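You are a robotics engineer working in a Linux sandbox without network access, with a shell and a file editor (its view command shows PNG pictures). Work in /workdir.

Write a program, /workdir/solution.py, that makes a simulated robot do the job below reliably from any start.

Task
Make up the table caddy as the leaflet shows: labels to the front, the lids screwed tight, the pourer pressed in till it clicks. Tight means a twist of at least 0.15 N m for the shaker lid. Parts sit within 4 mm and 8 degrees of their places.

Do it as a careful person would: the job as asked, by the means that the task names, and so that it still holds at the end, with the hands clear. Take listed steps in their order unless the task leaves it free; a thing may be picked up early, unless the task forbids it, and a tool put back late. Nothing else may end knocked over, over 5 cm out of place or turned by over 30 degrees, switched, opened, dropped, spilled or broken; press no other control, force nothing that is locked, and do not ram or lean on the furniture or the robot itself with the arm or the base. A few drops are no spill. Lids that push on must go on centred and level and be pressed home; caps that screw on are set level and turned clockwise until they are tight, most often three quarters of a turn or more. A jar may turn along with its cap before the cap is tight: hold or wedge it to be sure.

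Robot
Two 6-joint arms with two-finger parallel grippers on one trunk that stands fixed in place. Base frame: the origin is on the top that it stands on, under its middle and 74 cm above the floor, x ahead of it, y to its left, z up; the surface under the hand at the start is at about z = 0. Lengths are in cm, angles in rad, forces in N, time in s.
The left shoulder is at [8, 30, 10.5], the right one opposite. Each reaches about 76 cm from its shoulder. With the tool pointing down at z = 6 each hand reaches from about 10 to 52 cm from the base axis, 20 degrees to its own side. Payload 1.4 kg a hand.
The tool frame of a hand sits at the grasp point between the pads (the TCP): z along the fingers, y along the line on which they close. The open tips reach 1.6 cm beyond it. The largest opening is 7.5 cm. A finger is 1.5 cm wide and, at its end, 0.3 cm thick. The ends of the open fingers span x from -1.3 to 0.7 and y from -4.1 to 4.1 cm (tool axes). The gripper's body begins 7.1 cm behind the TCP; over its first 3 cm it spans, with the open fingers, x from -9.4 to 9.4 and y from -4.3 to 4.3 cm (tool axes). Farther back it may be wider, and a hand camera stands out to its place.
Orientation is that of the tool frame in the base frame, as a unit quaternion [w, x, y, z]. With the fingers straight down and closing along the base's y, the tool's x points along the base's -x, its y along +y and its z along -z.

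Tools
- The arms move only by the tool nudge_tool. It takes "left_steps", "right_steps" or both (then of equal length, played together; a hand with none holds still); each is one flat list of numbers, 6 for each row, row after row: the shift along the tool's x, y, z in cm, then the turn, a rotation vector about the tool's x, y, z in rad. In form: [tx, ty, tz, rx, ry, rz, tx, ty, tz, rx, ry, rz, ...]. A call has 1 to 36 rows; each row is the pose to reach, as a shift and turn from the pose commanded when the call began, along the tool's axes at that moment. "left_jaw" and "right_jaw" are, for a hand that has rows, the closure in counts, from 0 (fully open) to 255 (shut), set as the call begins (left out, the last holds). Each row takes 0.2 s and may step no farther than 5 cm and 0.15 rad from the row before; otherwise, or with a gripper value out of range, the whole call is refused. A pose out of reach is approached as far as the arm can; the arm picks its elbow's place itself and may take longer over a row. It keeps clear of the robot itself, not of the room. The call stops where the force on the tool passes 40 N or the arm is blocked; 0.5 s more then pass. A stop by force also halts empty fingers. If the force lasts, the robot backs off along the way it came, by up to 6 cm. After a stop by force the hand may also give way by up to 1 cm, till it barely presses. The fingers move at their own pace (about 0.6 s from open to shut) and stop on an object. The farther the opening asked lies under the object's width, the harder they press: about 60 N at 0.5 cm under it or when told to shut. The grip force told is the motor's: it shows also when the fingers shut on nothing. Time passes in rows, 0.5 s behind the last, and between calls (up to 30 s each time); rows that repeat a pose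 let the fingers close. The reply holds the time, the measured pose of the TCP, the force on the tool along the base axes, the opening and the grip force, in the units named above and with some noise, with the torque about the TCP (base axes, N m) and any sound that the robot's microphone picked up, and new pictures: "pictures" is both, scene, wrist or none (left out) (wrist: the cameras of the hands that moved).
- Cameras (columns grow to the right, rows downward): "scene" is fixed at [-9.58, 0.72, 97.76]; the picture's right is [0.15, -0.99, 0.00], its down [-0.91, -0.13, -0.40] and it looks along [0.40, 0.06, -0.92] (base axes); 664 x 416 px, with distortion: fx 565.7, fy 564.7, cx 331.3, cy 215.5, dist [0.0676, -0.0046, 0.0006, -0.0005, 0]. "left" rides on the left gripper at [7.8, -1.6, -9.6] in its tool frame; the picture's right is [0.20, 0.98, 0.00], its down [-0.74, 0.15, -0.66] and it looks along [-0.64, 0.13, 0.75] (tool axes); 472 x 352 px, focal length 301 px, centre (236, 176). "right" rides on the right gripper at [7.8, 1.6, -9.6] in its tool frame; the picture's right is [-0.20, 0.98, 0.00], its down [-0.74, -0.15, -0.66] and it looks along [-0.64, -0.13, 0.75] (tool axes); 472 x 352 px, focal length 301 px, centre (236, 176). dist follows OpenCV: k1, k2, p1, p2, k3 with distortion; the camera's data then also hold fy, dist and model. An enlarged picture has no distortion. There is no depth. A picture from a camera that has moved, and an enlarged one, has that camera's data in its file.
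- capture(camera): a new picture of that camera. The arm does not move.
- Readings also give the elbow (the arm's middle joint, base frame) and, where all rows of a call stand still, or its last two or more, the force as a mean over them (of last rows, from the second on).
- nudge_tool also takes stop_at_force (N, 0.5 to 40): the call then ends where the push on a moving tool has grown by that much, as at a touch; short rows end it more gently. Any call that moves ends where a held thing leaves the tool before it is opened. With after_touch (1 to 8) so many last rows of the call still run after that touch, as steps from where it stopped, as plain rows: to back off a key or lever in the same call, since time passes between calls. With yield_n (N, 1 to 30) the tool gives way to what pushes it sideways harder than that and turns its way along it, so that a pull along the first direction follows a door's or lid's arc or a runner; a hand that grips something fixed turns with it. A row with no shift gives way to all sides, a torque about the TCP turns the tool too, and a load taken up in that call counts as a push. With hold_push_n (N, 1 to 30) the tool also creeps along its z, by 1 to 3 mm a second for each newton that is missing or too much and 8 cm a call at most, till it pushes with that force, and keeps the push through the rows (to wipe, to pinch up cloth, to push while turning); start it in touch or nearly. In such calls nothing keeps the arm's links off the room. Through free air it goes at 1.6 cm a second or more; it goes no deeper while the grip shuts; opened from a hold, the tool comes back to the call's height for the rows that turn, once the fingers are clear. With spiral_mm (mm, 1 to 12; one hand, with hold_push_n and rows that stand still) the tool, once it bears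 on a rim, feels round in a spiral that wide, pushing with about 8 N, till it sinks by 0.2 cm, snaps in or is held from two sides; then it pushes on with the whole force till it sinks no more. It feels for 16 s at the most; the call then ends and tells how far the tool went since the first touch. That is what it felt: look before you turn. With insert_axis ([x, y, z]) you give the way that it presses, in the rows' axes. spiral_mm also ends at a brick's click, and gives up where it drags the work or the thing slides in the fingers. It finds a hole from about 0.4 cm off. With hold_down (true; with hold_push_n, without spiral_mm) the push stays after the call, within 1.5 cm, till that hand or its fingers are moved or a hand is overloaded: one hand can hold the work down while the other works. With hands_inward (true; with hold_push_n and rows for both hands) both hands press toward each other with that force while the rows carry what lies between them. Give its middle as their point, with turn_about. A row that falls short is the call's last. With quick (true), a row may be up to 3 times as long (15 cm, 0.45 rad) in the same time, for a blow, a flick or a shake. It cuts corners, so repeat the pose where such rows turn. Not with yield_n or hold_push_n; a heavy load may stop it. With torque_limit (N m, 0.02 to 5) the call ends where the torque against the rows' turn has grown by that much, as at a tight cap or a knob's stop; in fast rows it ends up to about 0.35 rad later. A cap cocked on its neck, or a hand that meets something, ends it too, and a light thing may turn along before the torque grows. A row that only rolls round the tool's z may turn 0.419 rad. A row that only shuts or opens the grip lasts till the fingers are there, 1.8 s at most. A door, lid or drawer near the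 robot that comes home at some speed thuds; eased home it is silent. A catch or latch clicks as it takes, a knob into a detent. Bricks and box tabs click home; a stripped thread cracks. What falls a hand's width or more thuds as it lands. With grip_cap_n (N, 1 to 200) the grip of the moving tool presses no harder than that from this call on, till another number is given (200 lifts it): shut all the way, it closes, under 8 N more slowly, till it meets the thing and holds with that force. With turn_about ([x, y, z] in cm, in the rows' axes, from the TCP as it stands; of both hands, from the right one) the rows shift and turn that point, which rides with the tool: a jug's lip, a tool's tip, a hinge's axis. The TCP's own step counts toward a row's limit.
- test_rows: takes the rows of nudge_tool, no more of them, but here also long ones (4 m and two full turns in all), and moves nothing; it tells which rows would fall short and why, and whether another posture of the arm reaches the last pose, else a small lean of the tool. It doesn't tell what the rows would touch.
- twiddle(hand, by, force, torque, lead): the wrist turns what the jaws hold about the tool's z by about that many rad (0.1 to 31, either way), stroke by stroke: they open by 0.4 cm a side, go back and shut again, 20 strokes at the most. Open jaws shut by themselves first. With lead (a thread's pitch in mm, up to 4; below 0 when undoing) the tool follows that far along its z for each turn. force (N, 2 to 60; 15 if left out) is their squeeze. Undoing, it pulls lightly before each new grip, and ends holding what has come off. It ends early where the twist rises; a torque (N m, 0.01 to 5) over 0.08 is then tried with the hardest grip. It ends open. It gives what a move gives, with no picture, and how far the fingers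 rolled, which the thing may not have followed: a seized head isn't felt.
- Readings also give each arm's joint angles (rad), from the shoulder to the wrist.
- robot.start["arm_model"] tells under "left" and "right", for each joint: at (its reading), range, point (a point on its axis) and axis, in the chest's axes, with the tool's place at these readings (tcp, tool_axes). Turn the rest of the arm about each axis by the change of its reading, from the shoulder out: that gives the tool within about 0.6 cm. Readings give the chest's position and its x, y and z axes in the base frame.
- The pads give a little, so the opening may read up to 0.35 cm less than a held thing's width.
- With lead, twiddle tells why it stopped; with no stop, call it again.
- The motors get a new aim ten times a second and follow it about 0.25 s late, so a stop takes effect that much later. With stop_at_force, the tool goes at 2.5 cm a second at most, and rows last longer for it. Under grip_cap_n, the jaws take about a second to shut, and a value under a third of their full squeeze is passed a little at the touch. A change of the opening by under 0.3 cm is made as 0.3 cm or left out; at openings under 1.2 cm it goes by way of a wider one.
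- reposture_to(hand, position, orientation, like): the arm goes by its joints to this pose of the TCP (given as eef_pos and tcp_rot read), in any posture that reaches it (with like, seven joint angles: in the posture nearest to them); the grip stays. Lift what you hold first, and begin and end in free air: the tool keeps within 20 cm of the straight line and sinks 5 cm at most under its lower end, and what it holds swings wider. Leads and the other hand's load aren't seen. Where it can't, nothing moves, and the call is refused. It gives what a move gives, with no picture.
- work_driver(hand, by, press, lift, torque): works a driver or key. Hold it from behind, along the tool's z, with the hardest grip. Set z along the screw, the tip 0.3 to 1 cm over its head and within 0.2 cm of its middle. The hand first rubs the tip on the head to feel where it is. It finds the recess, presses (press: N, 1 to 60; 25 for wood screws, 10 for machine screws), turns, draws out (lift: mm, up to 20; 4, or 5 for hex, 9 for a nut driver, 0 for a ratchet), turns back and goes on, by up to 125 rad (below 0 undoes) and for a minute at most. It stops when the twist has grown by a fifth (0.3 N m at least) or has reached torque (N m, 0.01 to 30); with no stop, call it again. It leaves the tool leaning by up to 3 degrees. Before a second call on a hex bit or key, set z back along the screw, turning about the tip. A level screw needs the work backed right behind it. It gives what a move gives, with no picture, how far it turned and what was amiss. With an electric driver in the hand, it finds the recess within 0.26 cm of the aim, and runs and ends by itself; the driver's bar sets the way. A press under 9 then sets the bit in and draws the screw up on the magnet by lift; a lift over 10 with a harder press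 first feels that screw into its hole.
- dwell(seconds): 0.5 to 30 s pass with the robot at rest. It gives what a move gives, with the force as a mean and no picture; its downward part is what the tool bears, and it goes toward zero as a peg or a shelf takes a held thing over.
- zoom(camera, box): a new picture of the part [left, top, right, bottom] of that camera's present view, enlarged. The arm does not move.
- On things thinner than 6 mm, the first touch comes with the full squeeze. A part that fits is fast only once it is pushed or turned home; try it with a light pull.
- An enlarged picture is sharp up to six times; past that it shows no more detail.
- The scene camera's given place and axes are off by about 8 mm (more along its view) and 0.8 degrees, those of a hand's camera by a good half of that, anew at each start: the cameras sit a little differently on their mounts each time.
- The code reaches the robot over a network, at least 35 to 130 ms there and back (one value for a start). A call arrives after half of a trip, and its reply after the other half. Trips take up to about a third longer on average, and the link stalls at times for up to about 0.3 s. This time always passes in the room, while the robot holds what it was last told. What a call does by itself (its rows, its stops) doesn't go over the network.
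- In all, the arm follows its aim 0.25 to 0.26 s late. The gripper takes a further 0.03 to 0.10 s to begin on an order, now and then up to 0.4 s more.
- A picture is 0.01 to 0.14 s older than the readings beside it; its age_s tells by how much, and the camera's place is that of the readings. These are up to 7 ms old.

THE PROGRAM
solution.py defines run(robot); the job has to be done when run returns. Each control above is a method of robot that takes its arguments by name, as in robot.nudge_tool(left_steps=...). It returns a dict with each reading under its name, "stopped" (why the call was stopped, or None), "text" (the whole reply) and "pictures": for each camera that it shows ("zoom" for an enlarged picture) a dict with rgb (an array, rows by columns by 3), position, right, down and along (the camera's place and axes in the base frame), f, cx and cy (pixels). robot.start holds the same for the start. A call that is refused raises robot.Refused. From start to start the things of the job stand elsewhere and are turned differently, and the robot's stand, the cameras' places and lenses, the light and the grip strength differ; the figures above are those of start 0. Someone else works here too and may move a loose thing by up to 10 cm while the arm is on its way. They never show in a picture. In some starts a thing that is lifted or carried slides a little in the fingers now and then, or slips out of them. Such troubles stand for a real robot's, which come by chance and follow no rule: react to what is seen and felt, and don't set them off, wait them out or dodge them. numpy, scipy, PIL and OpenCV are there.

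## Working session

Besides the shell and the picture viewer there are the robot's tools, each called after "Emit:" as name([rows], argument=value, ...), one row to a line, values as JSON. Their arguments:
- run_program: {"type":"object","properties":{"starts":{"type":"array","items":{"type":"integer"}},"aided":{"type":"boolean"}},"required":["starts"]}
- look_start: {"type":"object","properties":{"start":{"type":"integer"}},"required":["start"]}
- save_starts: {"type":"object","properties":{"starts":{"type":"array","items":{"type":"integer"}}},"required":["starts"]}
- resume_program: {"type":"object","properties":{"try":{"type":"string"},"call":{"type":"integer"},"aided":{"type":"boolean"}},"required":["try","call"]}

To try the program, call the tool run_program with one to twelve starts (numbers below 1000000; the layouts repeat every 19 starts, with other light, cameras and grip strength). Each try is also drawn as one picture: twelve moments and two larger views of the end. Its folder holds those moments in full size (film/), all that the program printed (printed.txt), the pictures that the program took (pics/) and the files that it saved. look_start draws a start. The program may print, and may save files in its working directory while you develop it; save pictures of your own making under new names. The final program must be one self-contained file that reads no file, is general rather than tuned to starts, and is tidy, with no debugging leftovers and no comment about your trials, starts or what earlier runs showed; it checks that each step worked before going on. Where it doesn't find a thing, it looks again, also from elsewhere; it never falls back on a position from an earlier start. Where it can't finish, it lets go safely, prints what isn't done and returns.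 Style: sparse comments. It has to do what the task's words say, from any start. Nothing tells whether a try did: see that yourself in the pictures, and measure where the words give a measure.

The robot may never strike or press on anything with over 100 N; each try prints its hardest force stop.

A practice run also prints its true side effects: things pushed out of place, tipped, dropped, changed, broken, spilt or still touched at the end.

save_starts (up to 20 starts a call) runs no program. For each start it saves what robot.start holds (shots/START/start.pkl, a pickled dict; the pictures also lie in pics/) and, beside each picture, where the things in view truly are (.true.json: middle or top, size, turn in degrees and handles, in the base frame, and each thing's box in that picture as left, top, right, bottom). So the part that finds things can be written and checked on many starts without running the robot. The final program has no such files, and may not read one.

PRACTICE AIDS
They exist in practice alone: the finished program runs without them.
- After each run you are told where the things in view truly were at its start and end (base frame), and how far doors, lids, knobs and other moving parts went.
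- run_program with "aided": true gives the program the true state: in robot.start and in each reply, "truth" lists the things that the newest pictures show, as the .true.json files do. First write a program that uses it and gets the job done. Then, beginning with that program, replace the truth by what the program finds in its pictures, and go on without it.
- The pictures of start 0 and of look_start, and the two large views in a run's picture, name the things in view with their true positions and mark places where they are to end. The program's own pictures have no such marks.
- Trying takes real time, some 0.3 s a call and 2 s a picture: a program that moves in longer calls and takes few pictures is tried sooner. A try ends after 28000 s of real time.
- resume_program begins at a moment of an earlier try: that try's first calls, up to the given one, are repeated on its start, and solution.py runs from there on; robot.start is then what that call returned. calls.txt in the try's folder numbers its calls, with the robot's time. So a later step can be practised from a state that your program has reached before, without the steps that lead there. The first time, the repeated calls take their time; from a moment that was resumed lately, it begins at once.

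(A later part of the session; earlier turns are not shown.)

```bash
cd /workdir; cat src/a_geom.py src/c_shapes.py; cat dev/harness.py dev/inject.py
```

```text
"""Makes up the table caddy with two arms, guided by their hand cameras. Lengths in cm, angles in rad."""
import contextlib
import copy
import itertools
from dataclasses import dataclass, field

import cv2
import numpy as np
from scipy.spatial.transform import Rotation

UP = np.array([0.0, 0.0, 1.0])
norm = np.linalg.norm


class Trouble(Exception):
    """A step did not work; it may be tried afresh."""


# ---------------------------------------------------------------- poses

def pose(R=None, p=(0.0, 0.0, 0.0)):
    R, p = np.eye(3) if R is None else np.asarray(R), np.asarray(p, float)
    T = np.zeros(np.broadcast_shapes(R.shape[:-2], p.shape[:-1]) + (4, 4))
    T[..., :3, :3], T[..., :3, 3], T[..., 3, 3] = R, p, 1.0
    return T


def shift(p):
    return pose(None, p)


def inv(T):
    Rt = np.swapaxes(T[..., :3, :3], -1, -2)
    return pose(Rt, -(Rt @ T[..., :3, 3:])[..., 0])


def rot(axis, angle):
    angle = np.asarray(angle, float)
    R = np.zeros(angle.shape + (3, 3))
    j, k = (axis + 1) % 3, (axis + 2) % 3
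    R[..., axis, axis] = 1.0
    R[..., j, j] = R[..., k, k] = np.cos(angle)
    R[..., k, j], R[..., j, k] = np.sin(angle), -np.sin(angle)
    return R


def spin(axis, angle):
    return pose(rot(axis, angle))


def twist(x):
    """Pose from a shift and a rotation vector."""
    x = np.asarray(x, float)
    R = Rotation.from_rotvec(x[..., 3:].reshape(-1, 3)).as_matrix()
    return pose(R.reshape(x.shape[:-1] + (3, 3)), x[..., :3])


def untwist(T):
    w = Rotation.from_matrix(T[..., :3, :3].reshape(-1, 3, 3)).as_rotvec()
    return np.concatenate([T[..., :3, 3], w.reshape(T.shape[:-2] + (3,))], -1)


def adjoint(T):
    """Carries a small shift and turn from the frame T into the frame that T is given in."""
    R = T[:3, :3]
    return np.block([[R, np.cross(T[:3, 3], R.T).T], [np.zeros((3, 3)), R]])


def apply(T, P):
    """Points P (n, 3) or (3,) carried by one pose or by a stack of poses."""
    P = np.asarray(P, float)
    if P.ndim == 1:
        return T[..., :3, :3] @ P + T[..., :3, 3]
    return P @ np.swapaxes(T[..., :3, :3], -1, -2) + T[..., None, :3, 3]


def unit(v):
    return v / (norm(v, axis=-1, keepdims=True) + 1e-12)


def apart(A, B):
    """Distance and angle between two poses."""
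    x = untwist(inv(A) @ B)
    return norm(x[..., :3], axis=-1), norm(x[..., 3:], axis=-1)


def between(A, B, fractions):
    return A @ twist(np.outer(fractions, untwist(inv(A) @ B)))


def grid(*axes):
    return np.array(list(itertools.product(*axes)), float)


def wrap(angle, period=2 * np.pi):
    return (angle + period / 2) % period - period / 2


# ---------------------------------------------------------------- kinematics

SIDES = {"left": 1.0, "right": -1.0}
AXES = (2, 1, 1, 1, 0, 2)
LINKS = np.array([[0, 0, 0], [2, 0, 10.5], [0, 0, 26.4], [24.5, 0, 6], [0, 0, -7.4], [0, 0, 0]], float)
FLANGE = pose(np.diag([-1.0, 1.0, -1.0]), (-4.4, 0.0, -16.63))
LOWER = np.array([-2.2, -1.45, -1.15, -3.05, -1.45, -2.03])
UPPER = np.array([2.2, 2.0, 1.42, -0.05, 1.45, 2.03])


def forward(q):
    """Tool pose, joint points and joint axes in the frame of the arm's foot."""
    R = np.broadcast_to(np.eye(3), q.shape[:-1] + (3, 3))
    p, points, axes = np.zeros(q.shape[:-1] + (3,)), [], []
    for i in range(6):
        p = p + R @ LINKS[i]
        points.append(p)
        axes.append(R[..., AXES[i]])
        R = R @ rot(AXES[i], q[..., i])
    return pose(R, p) @ FLANGE, np.stack(points, -2), np.stack(axes, -2)


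def backward(T):
    """Elbow-up joint angles for a tool pose; NaN where it is out of reach."""
    W = T @ inv(FLANGE)
    p = W[..., :3, 3]
    turn = np.arctan2(p[..., 1], p[..., 0])
    N = rot(2, -turn) @ W[..., :3, :3]
    pitch = np.arctan2(N[..., 0, 2], N[..., 2, 2])
    r = np.hypot(p[..., 0], p[..., 1]) - LINKS[4, 2] * np.sin(pitch) - LINKS[1, 0]
    z = p[..., 2] - LINKS[4, 2] * np.cos(pitch) - LINKS[1, 2]
    upper, fore = norm(LINKS[2]), norm(LINKS[3])
    with np.errstate(invalid="ignore"):
        bend = np.arccos((r * r + z * z - upper ** 2 - fore ** 2) / (2 * upper * fore))
    shoulder = np.arctan2(r, z) - np.arctan2(fore * np.sin(bend), upper + fore * np.cos(bend))
    elbow = bend - np.arctan2(LINKS[3, 0], LINKS[3, 2])
    return np.stack([turn, shoulder, elbow, pitch - shoulder - elbow,
                     -np.arcsin(np.clip(N[..., 1, 2], -1, 1)), np.arctan2(N[..., 1, 0], N[..., 1, 1])], -1)


def gravity_torques(q):
    T, p, axes = forward(q)
    centres = np.stack([p[..., 1, :], (p[..., 1, :] + p[..., 2, :]) / 2, (p[..., 2, :] + p[..., 3, :]) / 2,
                        p[..., 4, :], p[..., 5, :], apply(T, (-4.0, 0.0, -10.0))], -2)
    weight = 0.0981 * np.array([0.2, 1.47, 1.0, 0.47, 0.4, 0.9])[:, None]
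    beyond = np.cumsum((weight * centres)[..., ::-1, :], -2)[..., ::-1, :] - np.cumsum(weight[::-1], 0)[::-1] * p
    return (np.cross(beyond, -UP) * axes).sum(-1)


def room_to_limits(q):
    return np.nan_to_num(np.minimum(q - LOWER, UPPER - q).min(-1), nan=-1.0)


def hand_spheres(side, opening):
    """Spheres (x, y, z, radius) that fill the fingers, the gripper's body and the camera, in the tool frame."""
    profile = [(1.45, -0.8, 0.3), (0.7, -1.5, 0.4), (0.0, -2.1, 0.5), (-1.0, -3.0, 0.7), (-2.0, -4.0, 1.0),
               (-3.0, -5.1, 1.35), (-4.0, -6.3, 1.7), (-5.0, -8.0, 2.15), (-6.3, -10.3, 2.7)]
    out = []
    for z, back, thick in profile:
        r = thick / 2
        for x in np.linspace(back + r, 0.75 - r, int((0.75 - back) / (0.9 + r)) + 2):
            out += [(x, s * (opening / 2 + r), z, r) for s in (-1, 1)]
    out += [(x, y, -7.9, 1.35) for x in (-8.9, -6.7, -4.4, -2.3, -0.5) for y in (-3.4, -1.1, 1.1, 3.4)]
    out += [(-4.4, 0, -11, 3.3), (-4.4, 0, -14, 3.3), (-8.4, 0, -10.3, 1.8), (8.5, -1.7 * side, -10.5, 2.2)]
    out += [(x, -0.17 * (x + 1.5) * side, -11.8 + 0.1 * x, 0.9) for x in (0.0, 1.7, 3.4, 5.1)]
    return np.array(out)
from b_vision import *  # BUILD


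# ---------------------------------------------------------------- the things

POCKETS = {"cheese": 11.7, "chilli": 3.9, "oregano": -3.9, "oil": -11.7}
POCKET_X, POCKET_HALF, CADDY_FLOOR, CADDY_TOP = -1.39, 2.47, 0.75, 3.05
SLOT = np.array([3.76, 0.0, 4.55])
BOARD_TOP, POCKET_FLOOR = 0.8, 1.0


@dataclass(eq=False)
class Solid:
    """A box whose upright edges may be rounded."""
    T: np.ndarray
    half: np.ndarray
    corner: float = 0.0

    def distance(self, P):
        d = np.abs(P) - self.half
        side = d[..., :2] + self.corner
        side = norm(np.maximum(side, 0), axis=-1) + np.minimum(side.max(-1), 0) - self.corner
        return np.hypot(np.maximum(side, 0), np.maximum(d[..., 2], 0)) + np.minimum(np.maximum(side, d[..., 2]), 0)


def slab(lo, hi, corner=0.0, T=np.eye(4)):
    return Solid(T @ shift(np.add(lo, hi) / 2), np.subtract(hi, lo) / 2, corner)


def post(half, z0, z1, corner=None):
    return slab((-half, -half, z0), (half, half, z1), half if corner is None else corner)


@dataclass(eq=False)
class Kind:
    """How a thing looks and what room it takes. Its frame lies in its underside, with the front toward -x."""
    shape: Shape
    solids: list
    height: float = 0.0
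    round: bool = False
    sides: int = 2
    weight: float = 0.0
    rests: list = ()  # the ways in which it may rest: how it is turned, and how high a stand lifts it

    def __post_init__(self):
        self.middle = self.heart = np.array([0.0, 0.0, self.height / 2])
        self.corners = np.concatenate([apply(s.T, loft([(z, s.half[0], s.corner) for z in (-s.half[2], s.half[2])], 16)
                                             if s.corner else block(-s.half, s.half)) for s in self.solids])
        self.symmetries = spin(2, np.linspace(0, 2 * np.pi, 360 if self.round else self.sides, endpoint=False))
        self.radius = norm(self.corners - self.middle, axis=1).max()

    def coloured(self, corners, blob):
        """Notes the convex part that has the thing's colour, as points with outward normals as long as their areas."""
        hull, random = ConvexHull(corners), np.random.default_rng(0)
        triangles = corners[hull.simplices]
        areas = np.cumsum(norm(np.cross(triangles[:, 1] - triangles[:, 0], triangles[:, 2] - triangles[:, 0]), axis=1))
        i = np.searchsorted(areas, (np.arange(120) + 0.5) / 120 * areas[-1])
        P = (random.dirichlet((1, 1, 1), 120)[..., None] * triangles[i]).sum(1)
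        self.skin, self.heart, self.blob = np.c_[P, hull.equations[i, :3] * hull.area / 120], corners.mean(0), blob
        return self

    def seated(self, T, floors):
        """The like pose in which it rests level on one of the floors, if that is near."""
        up = T[2, :3]
        for R, lift in self.rests:
            flat = np.r_[unit(up[:2]) * norm(R[2, :2]), R[2, 2]] if self.round else R[2]
            for want in flat @ rot(2, np.arange(4) * np.pi / 2):
                if abs(abs(want[2]) - 0.5) > 0.49 and up @ want > np.cos(0.1):
                    S = T @ shift(self.heart) @ twist(np.r_[0, 0, 0, np.cross(want, up)]) @ shift(-self.heart)
                    drops = apply(S, self.corners)[:, 2].min() - np.array(floors) - lift
                    if np.abs(drops).min() < 0.8:
                        return shift(-UP * drops[np.abs(drops).argmin()]) @ S
        return None


def rests(tilt, headings, rolls, lift=0.0):
    """Resting turns of a thing tipped by tilt toward each heading and rolled about its own axis; degrees."""
    return [(rot(2, h) @ rot(1, np.radians(tilt)) @ rot(2, r), lift) for h, r in np.radians(grid(headings, rolls))]


def rectangle(x, y, z, dx, dy):
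    return [(x - dx, y - dy, z), (x + dx, y - dy, z), (x + dx, y + dy, z), (x - dx, y + dy, z)]


def caddy_kind():
    shape, half, ridge = Shape(0.7), POCKET_HALF, SLOT[2]
    section = [(-5, 0), (-4.96, 3.08), (2.39, 3.03), (2.48, ridge), (5.04, ridge - 0.02), (5, 0)]
    for x, z in section:
        shape.line([(x, -15.48, z), (x, 15.48, z)], closed=False)
    for y in (-15.48, 15.48):
        shape.line([(x, y, z) for x, z in section])
    for y in POCKETS.values():
        for level in (CADDY_TOP, CADDY_FLOOR):
            shape.line([(x, dy, z - 0.03 * (x - POCKET_X)) for x, dy, z in rectangle(POCKET_X, y, level, half, half)])
        shape.line([(-5.02, y + dy, z) for z, dy, _ in rectangle(1.85, 0, 0, 0.83, 2.62)], facing=(-1, 0, 0),
                   weight=0.5)
    shape.line(rectangle(*SLOT, 0.35, 1.1))
    walls = [-15.4] + sorted(y + s * (half + 0.03) for y in POCKETS.values() for s in (-1, 1)) + [15.4]
    for a, b in zip(walls[::2], walls[1::2]):
        shape.screen(block((-4.9, a, 0), (4.9, b, 2.95)))
    for x0, x1, top in ((-4.9, 4.9, 0.65), (-4.9, POCKET_X - half, 3.05), (POCKET_X + half, 4.9, 2.95), (2.5, 5, 4.5)):
        shape.screen(block((x0, -15.4, 0), (x1, 15.4, top)))
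    return Kind(shape, [slab((-5, -15.5, 0), (5, 15.5, CADDY_TOP)), slab((2.4, -15.5, 0), (5, 15.5, ridge))], ridge)


def jar_kind(level, shoulder, neck, foot, lip, height, label, weight):
    contents = loft([(0.38, 2.05, 0.82), (level, 2.05, 0.82)])
    glass = loft([(-0.03, 2.13, 0.82), (0.08, 2.3, 0.85), (shoulder, 2.3, 0.85), (foot, neck + 0.08)])
    shape = Shape(0.4).body(contents).body(glass, opaque=False, weight=0.5, crease=np.pi)
    shape.body(loft([(foot, neck), (lip, neck)]), opaque=False, weight=0.5, crease=np.pi)
    shape.line(loft([(lip, neck)]), weight=0.4).line(loft([(height - 0.1, neck)]), weight=0.2)
    kind = Kind(shape, [post(2.3, 0, shoulder, 0.8), post(2.2, shoulder, foot), post(neck + 0.1, foot, height)], height,
                sides=4, weight=weight)
    kind.rests = (rests(0, [0], range(0, 90, 15)) + rests(18, range(0, 360, 45), range(0, 88, 22))
                  + rests(90, range(0, 360, 15), [0, 45]))
    kind.neck, kind.label = shape.above(level + 0.9), label
    return kind.coloured(contents, 2.0)


def pourer_kind():
    shape = Shape(0.2).body(loft([(1.32, 1.25), (2.49, 1.25), (2.78, 0.9)]))
    shape.body(loft([(2.78, 0.42), (6.35, 0.19)], 16)).body(loft([(0, 0.65), (1.32, 0.75)]), weight=0.5)
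    kind = Kind(shape, [post(0.9, 0, 1.33), post(1.25, 1.33, 2.75), post(0.45, 2.75, 6.4)], 6.4, True)
    kind.rests = rests(0, [0], [0], 0.1) + rests(90, range(0, 360, 15), [0])
    return kind.coloured(loft([(0.1, 0.7), (1.33, 1.25), (2.7, 1.1)]), 1.2)


def lid_kind():
    kind = Kind(Shape(0.3).body(loft([(0, 2.2), (1.44, 2.2), (1.8, 1.8)])), [post(2.2, 0, 1.8)], 1.8, True)
    kind.rests = rests(0, [0], [0]) + rests(19, range(0, 360, 30), [0])
    return kind.coloured(loft([(1.78, 1.4), (1.8, 1.4)]), 1.4)


def sign_kind():
    kind = boxes_kind(0.4, (0.24, 0.97, 0, 8.9), (0.24, 2.78, 8.9, 14.15))
    kind.shape = Shape(0.4)
    for half, z0, z1 in ((0.97, 0, 9.17), (2.76, 8.87, 14.05)):
        bevelled = [block((-0.24, -half, z0) + cut, (0.24, half, z1) - cut) for cut in 0.08 * (1 - np.eye(3))]
        kind.shape.body(np.concatenate(bevelled), crease=np.pi)
    kind.rests = rests(0, [0], range(-90, 90, 10), 0.5) + rests(90, range(0, 360, 10), [0])
    return kind.coloured(block((-0.24, -2.78, 8.9), (0.24, 2.78, 14.15)), 1.5)


def boxes_kind(step, *boxes):
    shape = Shape(step)
    for x, y, z0, z1 in boxes:
        shape.body(block((-x, -y, z0), (x, y, z1)))
    return Kind(shape, [slab((-x, -y, z0), (x, y, z1)) for x, y, z0, z1 in boxes], boxes[-1][-1])


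def leaflet_kind():
    shape, sheet = Shape(1.5), shift((-9.15, 0, 0)) @ spin(1, np.pi / 6)
    shape.line(apply(sheet, [(0, y, z) for z, y, _ in rectangle(15, 0, 0, 14.8, 21)]))
    for z in (13.7, 26.7):
        shape.line(apply(sheet, [(0, -20.2, z), (0, 20.2, z)]), closed=False)
    for y in np.arange(-2, 3) * 10.1:
        shape.line(apply(sheet, [(0, y, 1), (0, y, 26.7)]), closed=False)
    return Kind(shape, [slab((-0.3, -21, 0), (5, 21, 30.3), T=sheet), slab((0, -21, 0), (9.7, 21, 15))], 26.5)


CADDY, LEAFLET, LID, POURER, SIGN = caddy_kind(), leaflet_kind(), lid_kind(), pourer_kind(), sign_kind()
SHAKER = jar_kind(5.55, 5.96, 1.86, 6.5, 7.88, 8.2, 3.8, 1.4)
CRUET = jar_kind(7.92, 8.5, 1.17, 10.0, 12.25, 12.6, 4.7, 2.3)
REST = boxes_kind(0.5, (2, 3, 0, 0.3), (1.0, 2.0, 0.3, 3.45))
BOARD = boxes_kind(1.0, (12.95, 8.97, 0, BOARD_TOP))
CUP = Kind(Shape(0.3).body(loft([(0, 1.24), (1.5, 1.24)])), [post(1.25, 0, 1.5)], 1.5, True)
CUP_ON_BOARD = (-7.5, -4.5, BOARD_TOP)
PRINT = {"cheese": (2.95, 0.55, -1), "chilli": (2.95, 0.72, 1), "oregano": (3.0, 0.46, 1), "oil": (2.05, 0.95, 1)}


def finger_corners(opening):
    """Corners of convex pieces that enclose the fingers and the palm, in the tool frame."""
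    profile = [(1.62, -0.8, 0.3), (-1.5, -3.6, 0.8), (-4.0, -6.3, 1.75), (-6.0, -10.2, 2.7), (-7.2, -10.2, 2.7)]
    pieces = [block((-10, -max(opening / 2 + 2.7, 5.2), -9), (0.9, max(opening / 2 + 2.7, 5.2), -6.5))]
    for s, pair in itertools.product((-1, 1), zip(profile, profile[1:])):
        pieces.append(np.array([(x, s * (opening / 2 + y), z) for z, back, thick in pair
                                for x in (back, 0.75) for y in (0, thick)]))
    return pieces
import pickle,time as _time,traceback,os
np.set_printoptions(precision=2,suppress=True,linewidth=200)
FULL={'cheese':'cheese shaker','chilli':'chilli shaker','oregano':'oregano shaker','oil':'oil cruet','lid':'shaker lid','pourer':'oil pourer','sign':'table number sign','rest':'sign rest','leaflet':'caddy leaflet','caddy':'table caddy','board':'parts board'}
KINDS=dict(PARTS,caddy=CADDY,leaflet=LEAFLET,board=BOARD,cup=CUP,rest=REST)
SHOTS=[]; LINES=[]; LOUD=globals().get('LOUD',1)
class Logged:
    def __init__(s,robot):
        s._r=robot; s.start=robot.start; s.Refused=robot.Refused; s.log=[('start',{},dict(robot.start))]; s.truth=[]; s._t(robot.start)
    def _t(s,r):
        new=[t for t in r.get('truth') or [] if 'size' in t]
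        s.truth=[o for o in s.truth if not any(t['name']==o['name'] and ('lid' not in t['name'] or norm(np.subtract(t['centre'],o['centre']))<3) for t in new)]+new
    def __getattr__(s,n):
        def f(**k):
            r=getattr(s._r,n)(**k); s._t(r); s.log.append((n,k,{a:b for a,b in r.items() if a!='pictures'}))
            odd=[l for l in r['text'].split('\n') if any(w in l.lower() for w in('sound','heard','click','thud','stopped','out of reach','crack'))]
            if odd: say('  !',' '.join(odd)[:200])
            return {a:b for a,b in r.items() if a!='truth'}
        return f
def versus(th):
    ts=[t for t in ROBOT.truth if th.name in FULL and t['name'].endswith(FULL[th.name])]
    tilt=np.degrees(np.arccos(np.clip(th.T[2,2],-1,1))); own='%s %s t%.0f y%.0f'%(th.name,th.middle.round(1),tilt,np.degrees(np.arctan2(th.T[1,0],th.T[0,0])))
    if not ts: return own
    t=min(ts,key=lambda t:norm(th.middle-t['centre'])); d=th.middle-t['centre']
    yaw=np.degrees(wrap(np.arctan2(th.T[1,0],th.T[0,0])-np.radians(t['yaw']+90),2*np.pi if th.faced else np.pi/2)) if t['tilt']<30 and not th.kind.round else 0
    bad=norm(d[:2] if th.name in('board','caddy') else d)>.4 or abs(tilt-t['tilt'])>4 or abs(yaw)>4
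    return '%s%s d%s t%.0f/%d y%.0f%s'%('BAD ' if bad else '',th.name,d.round(2),tilt,t['tilt'],yaw,' faced' if th.faced else '')
def strip(s): return dict(rgb=s.rgb,f=s.f,cx=s.c[0]+.5,cy=s.c[1]+.5,T=s.T,covered=s.covered,side=s.arm.side,tint=getattr(s.arm,'tint',None))
def say(*a,arm=None,T=None,shot=None,fits=()):
    a=list(a)
    if arm:
        r,h=arm.reply,arm.side; a+=['F',r[h+'_force'],'Mz',r[h+'_wrist_torque'][2],'op',r[h+'_opening']]
        if T is not None: a+=['err',arm.tool()[:3,3]-T[:3,3],'%.1f'%(57.3*apart(arm.tool(),T)[1])]
    if shot is not None:
        SHOTS.append((len(ROBOT.log)-1,a[0].strip(),strip(shot),[(t.name,T) for t,T in fits],list(ROBOT.truth))); a+=['#%d'%(len(SHOTS)-1)]
        if ROBOT.truth: a+=[versus(Thing(t.name,t.kind,T,t.faced)) for t,T in fits]
    line=' '.join(map(str,a)); LINES.append('%d %s'%(len(ROBOT.log)-1,line))
    if len(line)-len(line.lstrip())<=LOUD: print(LINES[-1])
def snap(b,tag):
    n=len(ROBOT.log)-1+globals().get('BASE',0)
    arms=[{k:getattr(a,k) for k in('errors','way','aim','seat','tint','margin','grip','clasp') if hasattr(a,k)}|dict(leg=a.leg and (a.leg.hold,a.leg.start,a.leg.end,a.leg.final,a.leg.cost),held=a.held and b.room.things.index(a.held),lens=dict(rgb=a.lens.rgb,f=a.lens.f,cx=a.lens.c[0]+.5,cy=a.lens.c[1]+.5)) for a in b.arms]
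    pickle.dump(dict(n=n,arms=arms,things=[(t.name,t.T,t.faced) for t in b.room.things]),open(f'snap_{tag}.pkl','wb')); LINES.append(f'snap {tag} call {n} MB {peak()}')
def restore(cls,robot,path):
    global BASE
    D=pickle.load(open(path,'rb')); BASE=D['n']
    pics={h:dict(d['lens'],right=[1,0,0],down=[0,1,0],along=[0,0,1],position=[0,0,0]) for h,d in zip(SIDES,D['arms'])}
    robot.start=dict(robot.start,pictures=pics); b=cls(robot)
    for n,T,f in D['things']: b.room.add(Thing(n,KINDS[n],T,f))
    b.caddy=b.room['caddy']; x,y=b.caddy.T[:2,3]; b.room.fence(x+36,y+63,y-76)
    for a,d in zip(b.arms,D['arms']):
        for k,v in d.items():
            if k not in('lens','held'): setattr(a,k,v)
        a.leg=d.get('leg') and Leg(a,*d['leg']); a.postures=a.stances(); a.held=d['held'] and b.room.things[d['held']]
    return b
def peak(): return __import__('resource').getrusage(0).ru_maxrss//1024
def blame(): return ' < '.join('%s:%d'%(f.name,f.lineno) for f in traceback.extract_tb(__import__('sys').exc_info()[2])[::-1][:5])
_run=run
_init=Job.__init__
def _i(s,r):
    global JOB
    JOB=s; _init(s,r)
Job.__init__=_i
def run(robot):
    global ROBOT
    ROBOT=R=Logged(robot); t=_time.process_time()
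    try: _run(R)
    except Exception:
        print(' < '.join('%s:%d'%(f.name,f.lineno) for f in traceback.extract_tb(__import__('sys').exc_info()[2])[::-1]),traceback.format_exc().split('\n')[-2]); snap(JOB,'end')
    finally:
        print('calls',len(R.log),'cpu %.0f'%(_time.process_time()-t),'MB',peak()); pickle.dump(R.log,open('log.pkl','wb')); pickle.dump(SHOTS,open('shots.pkl','wb')); open('lines.txt','w').write('\n'.join(LINES)+'\n')
# drops the held thing now and then, for practice
_rng=np.random.default_rng(); _left=[globals().get('DROPS',4)]; _done=set()
_travel,_play=Arm.travel,Arm.play
def travel(s,goal):
    s.doom=bool(s.held and _left[0] and id(s.held) not in _done and _rng.random()<globals().get('RATE',0.45))
    try: _travel(s,goal)
    finally: s.doom=False
def play(s,Q,**k):
    if not getattr(s,'doom',False): return _play(s,Q,**k)
    s.doom=False; n=int(_rng.integers(1,len(Q)+1)); _left[0]-=1; _done.add(id(s.held))
    stopped=_play(s,Q[:n],**k)
    if stopped: return stopped
    say(' INJECT',s.held.name,n,len(Q),s.held.middle.round(1),'bottom %.1f'%s.held.corners[:,2].min())
    s.jaws(s.opening+0.9); s.jaws(0)
    return 'injected'
Arm.travel,Arm.play=travel,play
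```

```bash
cd /workdir; cat src/b_vision.py; cat dev/sub.py dev/x5.py; ls runs | tail -20; grep -n "lean\|posted\|over\|lower" runs/027_start29/lines.txt | tail -40
```

```text
from a_geom import *  # BUILD
from scipy.spatial import ConvexHull


# ---------------------------------------------------------------- shapes

def loft(rings, n=32):
    """Corners of a body with rounded-square sections, each given as (height, half width[, corner radius])."""
    a = (np.arange(n) + 0.5) * 2 * np.pi / n
    way = np.c_[np.cos(a), np.sin(a)]
    out = []
    for z, half, *corner in rings:
        r = corner[0] if corner else half
        out.append(np.c_[np.sign(way) * (half - r) + way * r, np.full(n, z)])
    return np.concatenate(out)


def block(lo, hi):
    return grid(*zip(lo, hi))


def faces_of(corners):
    return np.unique(ConvexHull(corners).equations.round(5), axis=0)


def hidden(P, eye, faces, slack=0.03):
    """Whether a convex body lies between the points and the eye."""
    depth = P @ faces[:, :3].T + faces[:, 3] + slack
    rate = (eye - P) @ faces[:, :3].T
    t = -depth / np.where(np.abs(rate) < 1e-9, 1e-9, rate)
    enter = np.where(rate <= -1e-9, t, 0.0).max(1)
    leave = np.where(rate > -1e-9, t, 1.0).min(1)
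    return np.maximum(enter, 0) < np.minimum(leave, 1)


class Shape:
    """The edges that a thing shows in a picture, as sample points, and the convex bodies that hide them."""

    def __init__(self, step):
        self.step, self.bodies = step, []
        self.P, self.D, self.N = np.zeros((0, 3)), np.zeros((0, 3)), np.zeros((0, 2, 3))
        self.crease, self.weight = np.zeros(0, bool), np.zeros(0)

    def edge(self, a, b, normals, crease, weight):
        a, b = np.asarray(a, float), np.asarray(b, float)
        n = max(1, round(norm(b - a) / self.step))
        self.P = np.r_[self.P, a + np.outer((np.arange(n) + 0.5) / n, b - a)]
        self.D = np.r_[self.D, np.tile(unit(b - a), (n, 1))]
        self.N = np.r_[self.N, np.tile(normals, (n, 1, 1))]
        self.crease = np.r_[self.crease, [crease] * n]
        self.weight = np.r_[self.weight, [weight * min(1.0, norm(b - a) / self.step)] * n]

    def line(self, points, closed=True, facing=(0, 0, 0), weight=1.0):
        points = list(points)
        for a, b in zip(points, points[1:] + points[:closed]):
            self.edge(a, b, np.array([facing, facing], float), True, weight)
        return self

    def body(self, corners, opaque=True, weight=1.0, crease=0.5):
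        hull = ConvexHull(corners)
        for i, others in enumerate(hull.neighbors):
            for k, j in enumerate(others):
                normals = hull.equations[[i, j], :3]
                bend = np.arccos(min(1.0, normals[0] @ normals[1]))
                if i < j and bend > 0.01:
                    self.edge(*corners[np.delete(hull.simplices[i], k)], normals, bend > crease, weight)
        return self.screen(corners) if opaque else self

    def screen(self, corners):
        self.bodies.append(faces_of(corners))
        return self

    def above(self, height):
        part, keep = copy.copy(self), self.P[:, 2] > height
        part.P, part.D, part.N, part.crease, part.weight = (a[keep] for a in (self.P, self.D, self.N, self.crease, self.weight))
        return part

    def facing(self, eye):
        front = ((eye[..., None, :] - self.P)[..., None, :] * self.N).sum(-1) >= 0
        return np.where(self.crease, front.any(-1), front[..., 0] != front[..., 1])

    def seen(self, eye):
        index = np.flatnonzero(self.facing(eye))
        for faces in self.bodies:
            index = index[~hidden(self.P[index], eye, faces)]
        return index


# ---------------------------------------------------------------- pictures

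class Shot:
    """A picture, the pose of its camera, and what is known to stand in its way."""

    def __init__(self, picture, T):
        self.rgb, self.T = np.asarray(picture["rgb"]), T
        self.f, self.c = float(picture["f"]), np.array([picture["cx"], picture["cy"]]) - 0.5
        self.size = np.array(self.rgb.shape[1::-1])
        self.smooth = cv2.GaussianBlur(self.rgb.astype(np.float32), (0, 0), 0.7)
        self.covered = np.zeros(self.rgb.shape[:2], np.uint8)
        self.screens, self.cache = [], {}

    @property
    def eye(self):
        return self.T[:3, 3]

    def pixels(self, Q):
        return Q[..., :2] / np.maximum(Q[..., 2:], 0.5) * self.f + self.c

    def project(self, P):
        return self.pixels(apply(inv(self.T), P))

    def rays(self, uv):
        return unit(np.c_[(uv - self.c) / self.f, np.ones(len(uv))] @ self.T[:3, :3].T)

    def at(self, image, uv):
        i = np.clip(np.rint(uv), 0, self.size - 1).astype(int)
        return image[i[..., 1], i[..., 0]]

    def sample(self, image, uv):
        uv = uv.astype(np.float32)
        return cv2.remap(image, uv[..., 0], uv[..., 1], cv2.INTER_LINEAR, borderMode=cv2.BORDER_REPLICATE)

    def open_at(self, uv):
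        return ((uv > 2) & (uv < self.size - 3)).all(-1) & (self.at(self.covered, uv) == 0)

    def cover(self, corners, grow):
        """Marks the outline of a convex body, given in the camera's frame, as hidden."""
        corners = corners[corners[:, 2] > 0.5]
        hull = cv2.convexHull(np.clip(self.pixels(corners), -9000, 9000).astype(np.int32))
        cv2.fillConvexPoly(self.covered, hull, 1)
        cv2.polylines(self.covered, [hull], True, 1, max(1, int(2 * grow * self.f)))

    def clear(self, P, but=None):
        free = np.ones(len(P), bool)
        for owner, T, faces in self.screens:
            if owner is not but:
                free &= ~hidden(apply(inv(T), P), apply(inv(T), self.eye), faces, 0.0)
        return free

    def edge_maps(self, blur):
        """For twelve directions, how clearly an edge runs across them near each pixel."""
        if "edges" not in self.cache:
            image = np.log(self.smooth + 20)
            gx, gy = cv2.Sobel(image, -1, 1, 0) / 8, cv2.Sobel(image, -1, 0, 1) / 8
            xx, xy, yy = (gx * gx).sum(2), (gx * gy).sum(2), (gy * gy).sum(2)
            maps = []
            for c, s in zip(np.cos(np.arange(12) * np.pi / 12).tolist(), np.sin(np.arange(12) * np.pi / 12).tolist()):
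                energy = np.maximum(c * c * xx + 2 * c * s * xy + s * s * yy, 0)
                maps.append(np.sqrt(energy) / (np.sqrt(energy) + 0.04) * (energy / (xx + yy + 1e-9)) ** 3)
            self.cache["edges"] = maps
        if blur not in self.cache:
            disc = cv2.getStructuringElement(cv2.MORPH_ELLIPSE, (2 * blur + 1,) * 2)
            maps = np.array([cv2.GaussianBlur(cv2.dilate(m, disc), (0, 0), blur) for m in self.cache["edges"]])
            self.cache[blur] = ((maps - 0.8 * maps.mean(0)) * (self.covered == 0)).astype(np.float16)
        return self.cache[blur]

    def edges_across(self, uv, normal, reach):
        """Offsets and strengths of the edges met along each normal."""
        steps = np.arange(-reach - 1, reach + 1.01, 0.5)
        line = uv[:, None] + normal[:, None] * steps[:, None]
        along = (normal[:, ::-1] * (-1, 1))[:, None]
        profile = sum(self.sample(self.smooth, line + k * along) for k in (-2, -1, 0, 1, 2)) / 5
        slope = norm(profile[:, 2:] - profile[:, :-2], axis=2)
        a, b, c = slope[:, :-2], slope[:, 1:-1], slope[:, 2:]
        peak = (b >= a) & (b > c)
        contrast = peak * b / (profile[:, 2:-2].mean(2) + 20)
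        return steps[2:-2] + peak * 0.25 * (a - c) / np.minimum(a - 2 * b + c, -1e-9), contrast / (contrast + 0.04)


def image_normals(Q, D):
    t = unit(D[..., :2] * Q[..., 2:] - Q[..., :2] * D[..., 2:])
    return t[..., ::-1] * (-1, 1)


def edge_scores(shape, poses, shot, blur, most=120):
    """For many poses at once: the summed agreement with the picture's edges, and the amount in view."""
    maps, M = shot.edge_maps(blur), inv(shot.T) @ poses
    eyes = inv(M)[:, :3, 3]
    index = shape.seen(eyes.mean(0)) if eyes.std(0).max() < 6 else np.flatnonzero(shape.crease)
    total = shape.weight[index].sum()
    index = index[::len(index) // most + 1]
    weight = shape.weight[index] * total / max(shape.weight[index].sum(), 1e-9)
    score, amount = [], []
    for part in np.array_split(M, len(M) // 2000 + 1):
        Q = apply(part, shape.P[index])
        uv, n = shot.pixels(Q), image_normals(Q, shape.D[index] @ np.swapaxes(part[:, :3, :3], 1, 2))
        w = shot.open_at(uv) * (Q[..., 2] > 1) * weight
        i = np.clip(np.rint(uv), 0, shot.size - 1).astype(int)
        way = np.rint(np.arctan2(n[..., 1], n[..., 0]) * 12 / np.pi).astype(int) % 12
        score.append((maps[way, i[..., 1], i[..., 0]] * w).sum(1))
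        amount.append(w.sum(1))
    return np.concatenate(score), np.concatenate(amount)


@dataclass
class Fit:
    T: np.ndarray
    score: float = 0.0
    amount: float = 0.0
    info: np.ndarray = field(default_factory=lambda: np.zeros((6, 6)))
    colour: float = 0.0
    views: list = ()  # the pose as each picture alone shows it

    @property
    def support(self):
        return self.score / max(self.amount, 1e-9)


def stiffness(*sigmas):
    return np.diag(1.0 / np.square(sigmas))


def fit_edges(shape, T, shots, prior, widths=(4, 3, 2, 1.4, 1, 0.8), play=0.0, anchor=None, owner=None):
    """Draws a shape's pose onto the edges in the shots.

    prior is the information that holds it to the anchor pose. Each shot may be off sideways by about play,
    and in scale to match.
    """
    anchor, play = T if anchor is None else anchor, max(play, 1e-4)
    size = 6 + 3 * len(shots)
    slips, result = np.zeros(size - 6), Fit(T)
    hold = np.zeros((size, size))
    hold[:6, :6] = prior
    hold[6:, 6:] = stiffness(*np.ravel([[play * s.f / norm(s.eye - T[:3, 3])] * 2 + [play / 4] for s in shots]))
    for width in widths:
        rows = []
        for k, shot in enumerate(shots):
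            M = inv(shot.T) @ T
            index = shape.seen(inv(M)[:3, 3])
            Q = apply(M, shape.P[index])
            spread = shot.pixels(Q) - shot.pixels(apply(M, shape.P.mean(0)))
            uv = shot.pixels(Q) + slips[3 * k:3 * k + 2] + slips[3 * k + 2] * spread
            keep = shot.open_at(uv) & (Q[:, 2] > 1) & shot.clear(apply(T, shape.P[index]), owner)
            if keep.sum() < 4:
                continue
            index, Q, uv = index[keep], Q[keep], uv[keep]
            n = image_normals(Q, shape.D[index] @ M[:3, :3].T)
            g = (shot.f / Q[:, 2:] * np.c_[n, -(n * Q[:, :2]).sum(1) / Q[:, 2]]) @ M[:3, :3]
            J = np.zeros((len(n), size))
            J[:, :6] = np.c_[g, np.cross(shape.P[index], g)]
            J[:, 6 + 3 * k:9 + 3 * k] = np.c_[n, (n * spread[keep]).sum(1)]
            rows.append((J, *shot.edges_across(uv, n, int(3 * width) + 1), shape.weight[index]))
        if not rows:
            return Fit(T)
        J, offset, strength, weight = (np.concatenate(part) for part in zip(*rows))
        away, x = np.r_[untwist(inv(anchor) @ T), slips], np.zeros(size)
        for _ in range(4):
            w = strength * np.exp(-0.5 * ((offset - (J @ x)[:, None]) / width) ** 2)
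            best = w.argmax(1)[:, None]
            w, miss = np.take_along_axis(w, best, 1)[:, 0], np.take_along_axis(offset, best, 1)[:, 0]
            H = J.T @ (J * (weight * w * w)[:, None]) / width ** 2
            x = np.linalg.solve(H + hold, J.T @ (weight * w * w * miss) / width ** 2 - hold @ away)
        T, slips = T @ twist(x[:6]), slips + x[6:]
        result = Fit(T, float(weight @ w), float(weight.sum()), H[:6, :6])
    return result


def sweep(shape, T, shot, reach):
    """Poses of the shape, near T, that suit a shot whose camera may point wrongly by up to reach (rad)."""
    centre = apply(inv(shot.T) @ T, shape.P.mean(0))
    aim = twist(np.r_[0, 0, 0, unit(np.cross(UP, centre)) * np.arccos(unit(centre)[2])])
    poses, step = T[None], 5 / shot.f
    for blur, turns, rolls, depths in ((3, np.arange(-reach, reach + step, step), (-0.07, 0, 0.07), (0,)),
                                       (1, np.arange(-3, 4) * 0.4 * step, (-0.03, 0, 0.03), (-1, 0, 1))):
        moves = shot.T @ aim @ twist(grid([0], [0], depths, turns, turns, rolls)) @ inv(shot.T @ aim)
        picked = []
        for start in poses:
            tried = moves @ start
            picked += list(tried[distinct(tried[:, :3, 3], edge_scores(shape, tried, shot, blur)[0], 1.0,
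                                          4 if len(poses) == 1 else 1)])
        poses = np.array(picked)
    return poses


def distinct(points, scores, gap, count):
    """Indices of the best-scoring points that lie at least gap apart."""
    scores, out = np.array(scores, float), []
    while len(out) < count and np.isfinite(scores).any():
        out.append(int(np.nanargmax(scores)))
        scores[norm(points - points[out[-1]], axis=1) < gap] = -np.inf
    return out
def sub(f,a,b):
    f='/workdir/src/'+f if '/' not in f else f
    s=open(f).read(); assert s.count(a)==1,(f,a,s.count(a)); open(f,'w').write(s.replace(a,b))
def cut(f,a,b,new):
    f='/workdir/src/'+f if '/' not in f else f
    s=open(f).read(); assert s.count(a)==1,(f,a,s.count(a)); i=s.index(a); j=s.index(b,i+1) if b else len(s); open(f,'w').write(s[:i]+new+s[j:])
LOUD=1
def run(robot):
    b=restore(Job,robot,'/workdir/runs/018_start4/snap_oil.pkl')
    b.plug(b.room['oil'],b.room['pourer'],0); snap(b,'pourer')
    b.post(b.room['sign'],0)
    for a in b.arms: a.park()
020_start4
021_start4
022_start20
022_start21
023_start20
023_start22
023_start24
023_start26
024_start21
024_start24
024_start30
024_start31
025_start21
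026_start21
027_start25
027_start27
027_start28
027_start29
027_start32
027_start34
120:376    over F [-0.7, 0.2, -1.2] Mz 0.03 op 4.72 err [-0.02 -0.01  0.01] 0.2
124:384    over F [-0.2, 1.4, -1.6] Mz -0.03 op 4.72 err [-0.01  0.   -0.01] 0.2
128:398    over F [-1.1, -2.1, -0.4] Mz -0.01 op 4.72 err [ 0.14 -0.13  0.15] 0.4
136:410    lower F [0.8, 0.1, -1.6] Mz -0.02 op 4.72 err [0.02 0.13 0.1 ] 0.3
137:411    lower F [-0.3, -0.2, -2.1] Mz -0.02 op 4.72 err [0.07 0.03 0.03] 0.2
138:412    lower F [0.1, -0.2, -1.2] Mz -0.02 op 4.72 err [ 0.01  0.09 -0.09] 0.5
139:413    lower F [0.4, 0.5, 0.3] Mz -0.02 op 4.72 err [-0.07  0.06 -0.  ] 0.4
140:414    lower F [1.5, -1.0, -0.9] Mz -0.04 op 4.72 err [-0.01 -0.08 -0.09] 0.3
141:415    lower F [-1.1, -0.5, -0.4] Mz 0.03 op 4.72 err [-0.01 -0.01  0.01] 0.2
142:416    lower F [-0.3, -0.6, -1.0] Mz 0.02 op 4.72 err [0.02 0.05 0.02] 0.2
143:417    lower F [-0.1, 0.6, -1.7] Mz -0.02 op 4.72 err [-0.05  0.15 -0.06] 0.5
144:418    lower F [-0.3, -0.3, -0.3] Mz 0.03 op 4.72 err [ 0.03 -0.09  0.12] 0.2
145:419    lower F [0.2, -0.3, 0.9] Mz -0.03 op 4.72 err [ 0.01 -0.22  0.2 ] 0.6
146:420    lower F [-0.9, -0.6, 2.2] Mz 0.02 op 4.72 err [ 0.27 -0.4   0.52] 1.6
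160:458    over F [-0.2, 0.2, -1.3] Mz 0.01 op 4.56 err [ 0.15 -0.16  0.22] 0.4
164:462    lower F [0.4, -0.5, -0.3] Mz -0.01 op 4.56 err [-0.03  0.04 -0.16] 0.2
165:463    lower F [-2.0, 1.8, -1.4] Mz 0.0 op 4.56 err [-0.08  0.    0.09] 0.1
166:464    lower F [-1.3, 1.0, -1.7] Mz 0.02 op 4.56 err [ 0.02 -0.03  0.12] 0.1
167:465    lower F [2.1, -1.6, 1.7] Mz 0.0 op 4.56 err [ 0.06 -0.06  0.16] 0.3
168:466    lower F [1.8, -1.4, 6.3] Mz -0.01 op 4.56 err [ 0.05 -0.02  0.49] 0.2
190:506    over F [0.4, -0.4, -1.2] Mz 0.02 op 4.56 err [-0.01 -0.03 -0.09] 0.0
194:510    lower F [-1.4, 1.2, -1.5] Mz 0.01 op 4.56 err [0.04 0.06 0.33] 0.4
320:768    over F [1.1, 0.6, -2.2] Mz 0.01 op 4.56 err [-0.01  0.02  0.02] 0.2
324:772    lower F [0.7, 0.8, -2.5] Mz -0.01 op 4.56 err [ 0.02 -0.05 -0.2 ] 0.3
325:773    lower F [0.6, 0.0, -1.3] Mz 0.02 op 4.56 err [-0.07 -0.    0.12] 0.3
326:774    lower F [-0.8, -0.3, -0.8] Mz 0.01 op 4.56 err [-0.02  0.06  0.21] 0.2
327:775    lower F [2.5, 0.8, 3.7] Mz -0.05 op 4.56 err [-0.02 -0.01  0.61] 0.7
345:813    over F [-1.1, -0.9, -0.6] Mz 0.01 op 2.34 err [-0.04 -0.1   0.05] 0.2
370:858    over F [-1.0, -0.5, -1.3] Mz 0.01 op 5.5 err [-0.04 -0.05  0.2 ] 0.1
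374:862    lower F [1.6, 1.3, 0.5] Mz 0.0 op 5.5 err [-0.06  0.01 -0.18] 0.2
375:863    lower F [1.6, 2.5, 0.3] Mz -0.02 op 5.5 err [-0.02 -0.02 -0.08] 0.3
376:864    lower F [0.7, 1.8, -0.2] Mz -0.01 op 5.5 err [-0.06 -0.09  0.16] 0.1
377:865    lower F [-0.5, 0.4, 0.9] Mz -0.04 op 5.5 err [-0.04 -0.04  0.01] 0.2
378:866    lower F [0.3, 0.7, 0.0] Mz 0.0 op 5.5 err [-0.01 -0.04 -0.32] 0.3
379:867    lower F [-0.3, -0.5, -1.8] Mz -0.03 op 5.5 err [-0.02 -0.03  0.07] 0.3
380:868    lower F [-2.5, -2.3, -0.4] Mz -0.02 op 5.5 err [-0.09 -0.02  0.01] 0.1
381:869    lower F [-0.1, 2.0, 2.1] Mz -0.01 op 5.5 err [-0.08 -0.11  0.38] 0.2
382:872    lean -0.8 0.65 F [0.7, 0.6, 0.0] Mz -0.02 op 5.5 #91 sign d[-0.13  0.15 -0.07] t1/2 y0 faced
383:876    lean -0.1 0.66 F [-1.3, -1.2, -1.0] Mz 0.01 op 5.5 #92 sign d[-0.02  0.14 -0.1 ] t0/1 y0 faced
386:886  posted sign d[ 0.08 -0.   -0.18] t2/3 y0 faced [-0.05  0.03 -0.15]
```

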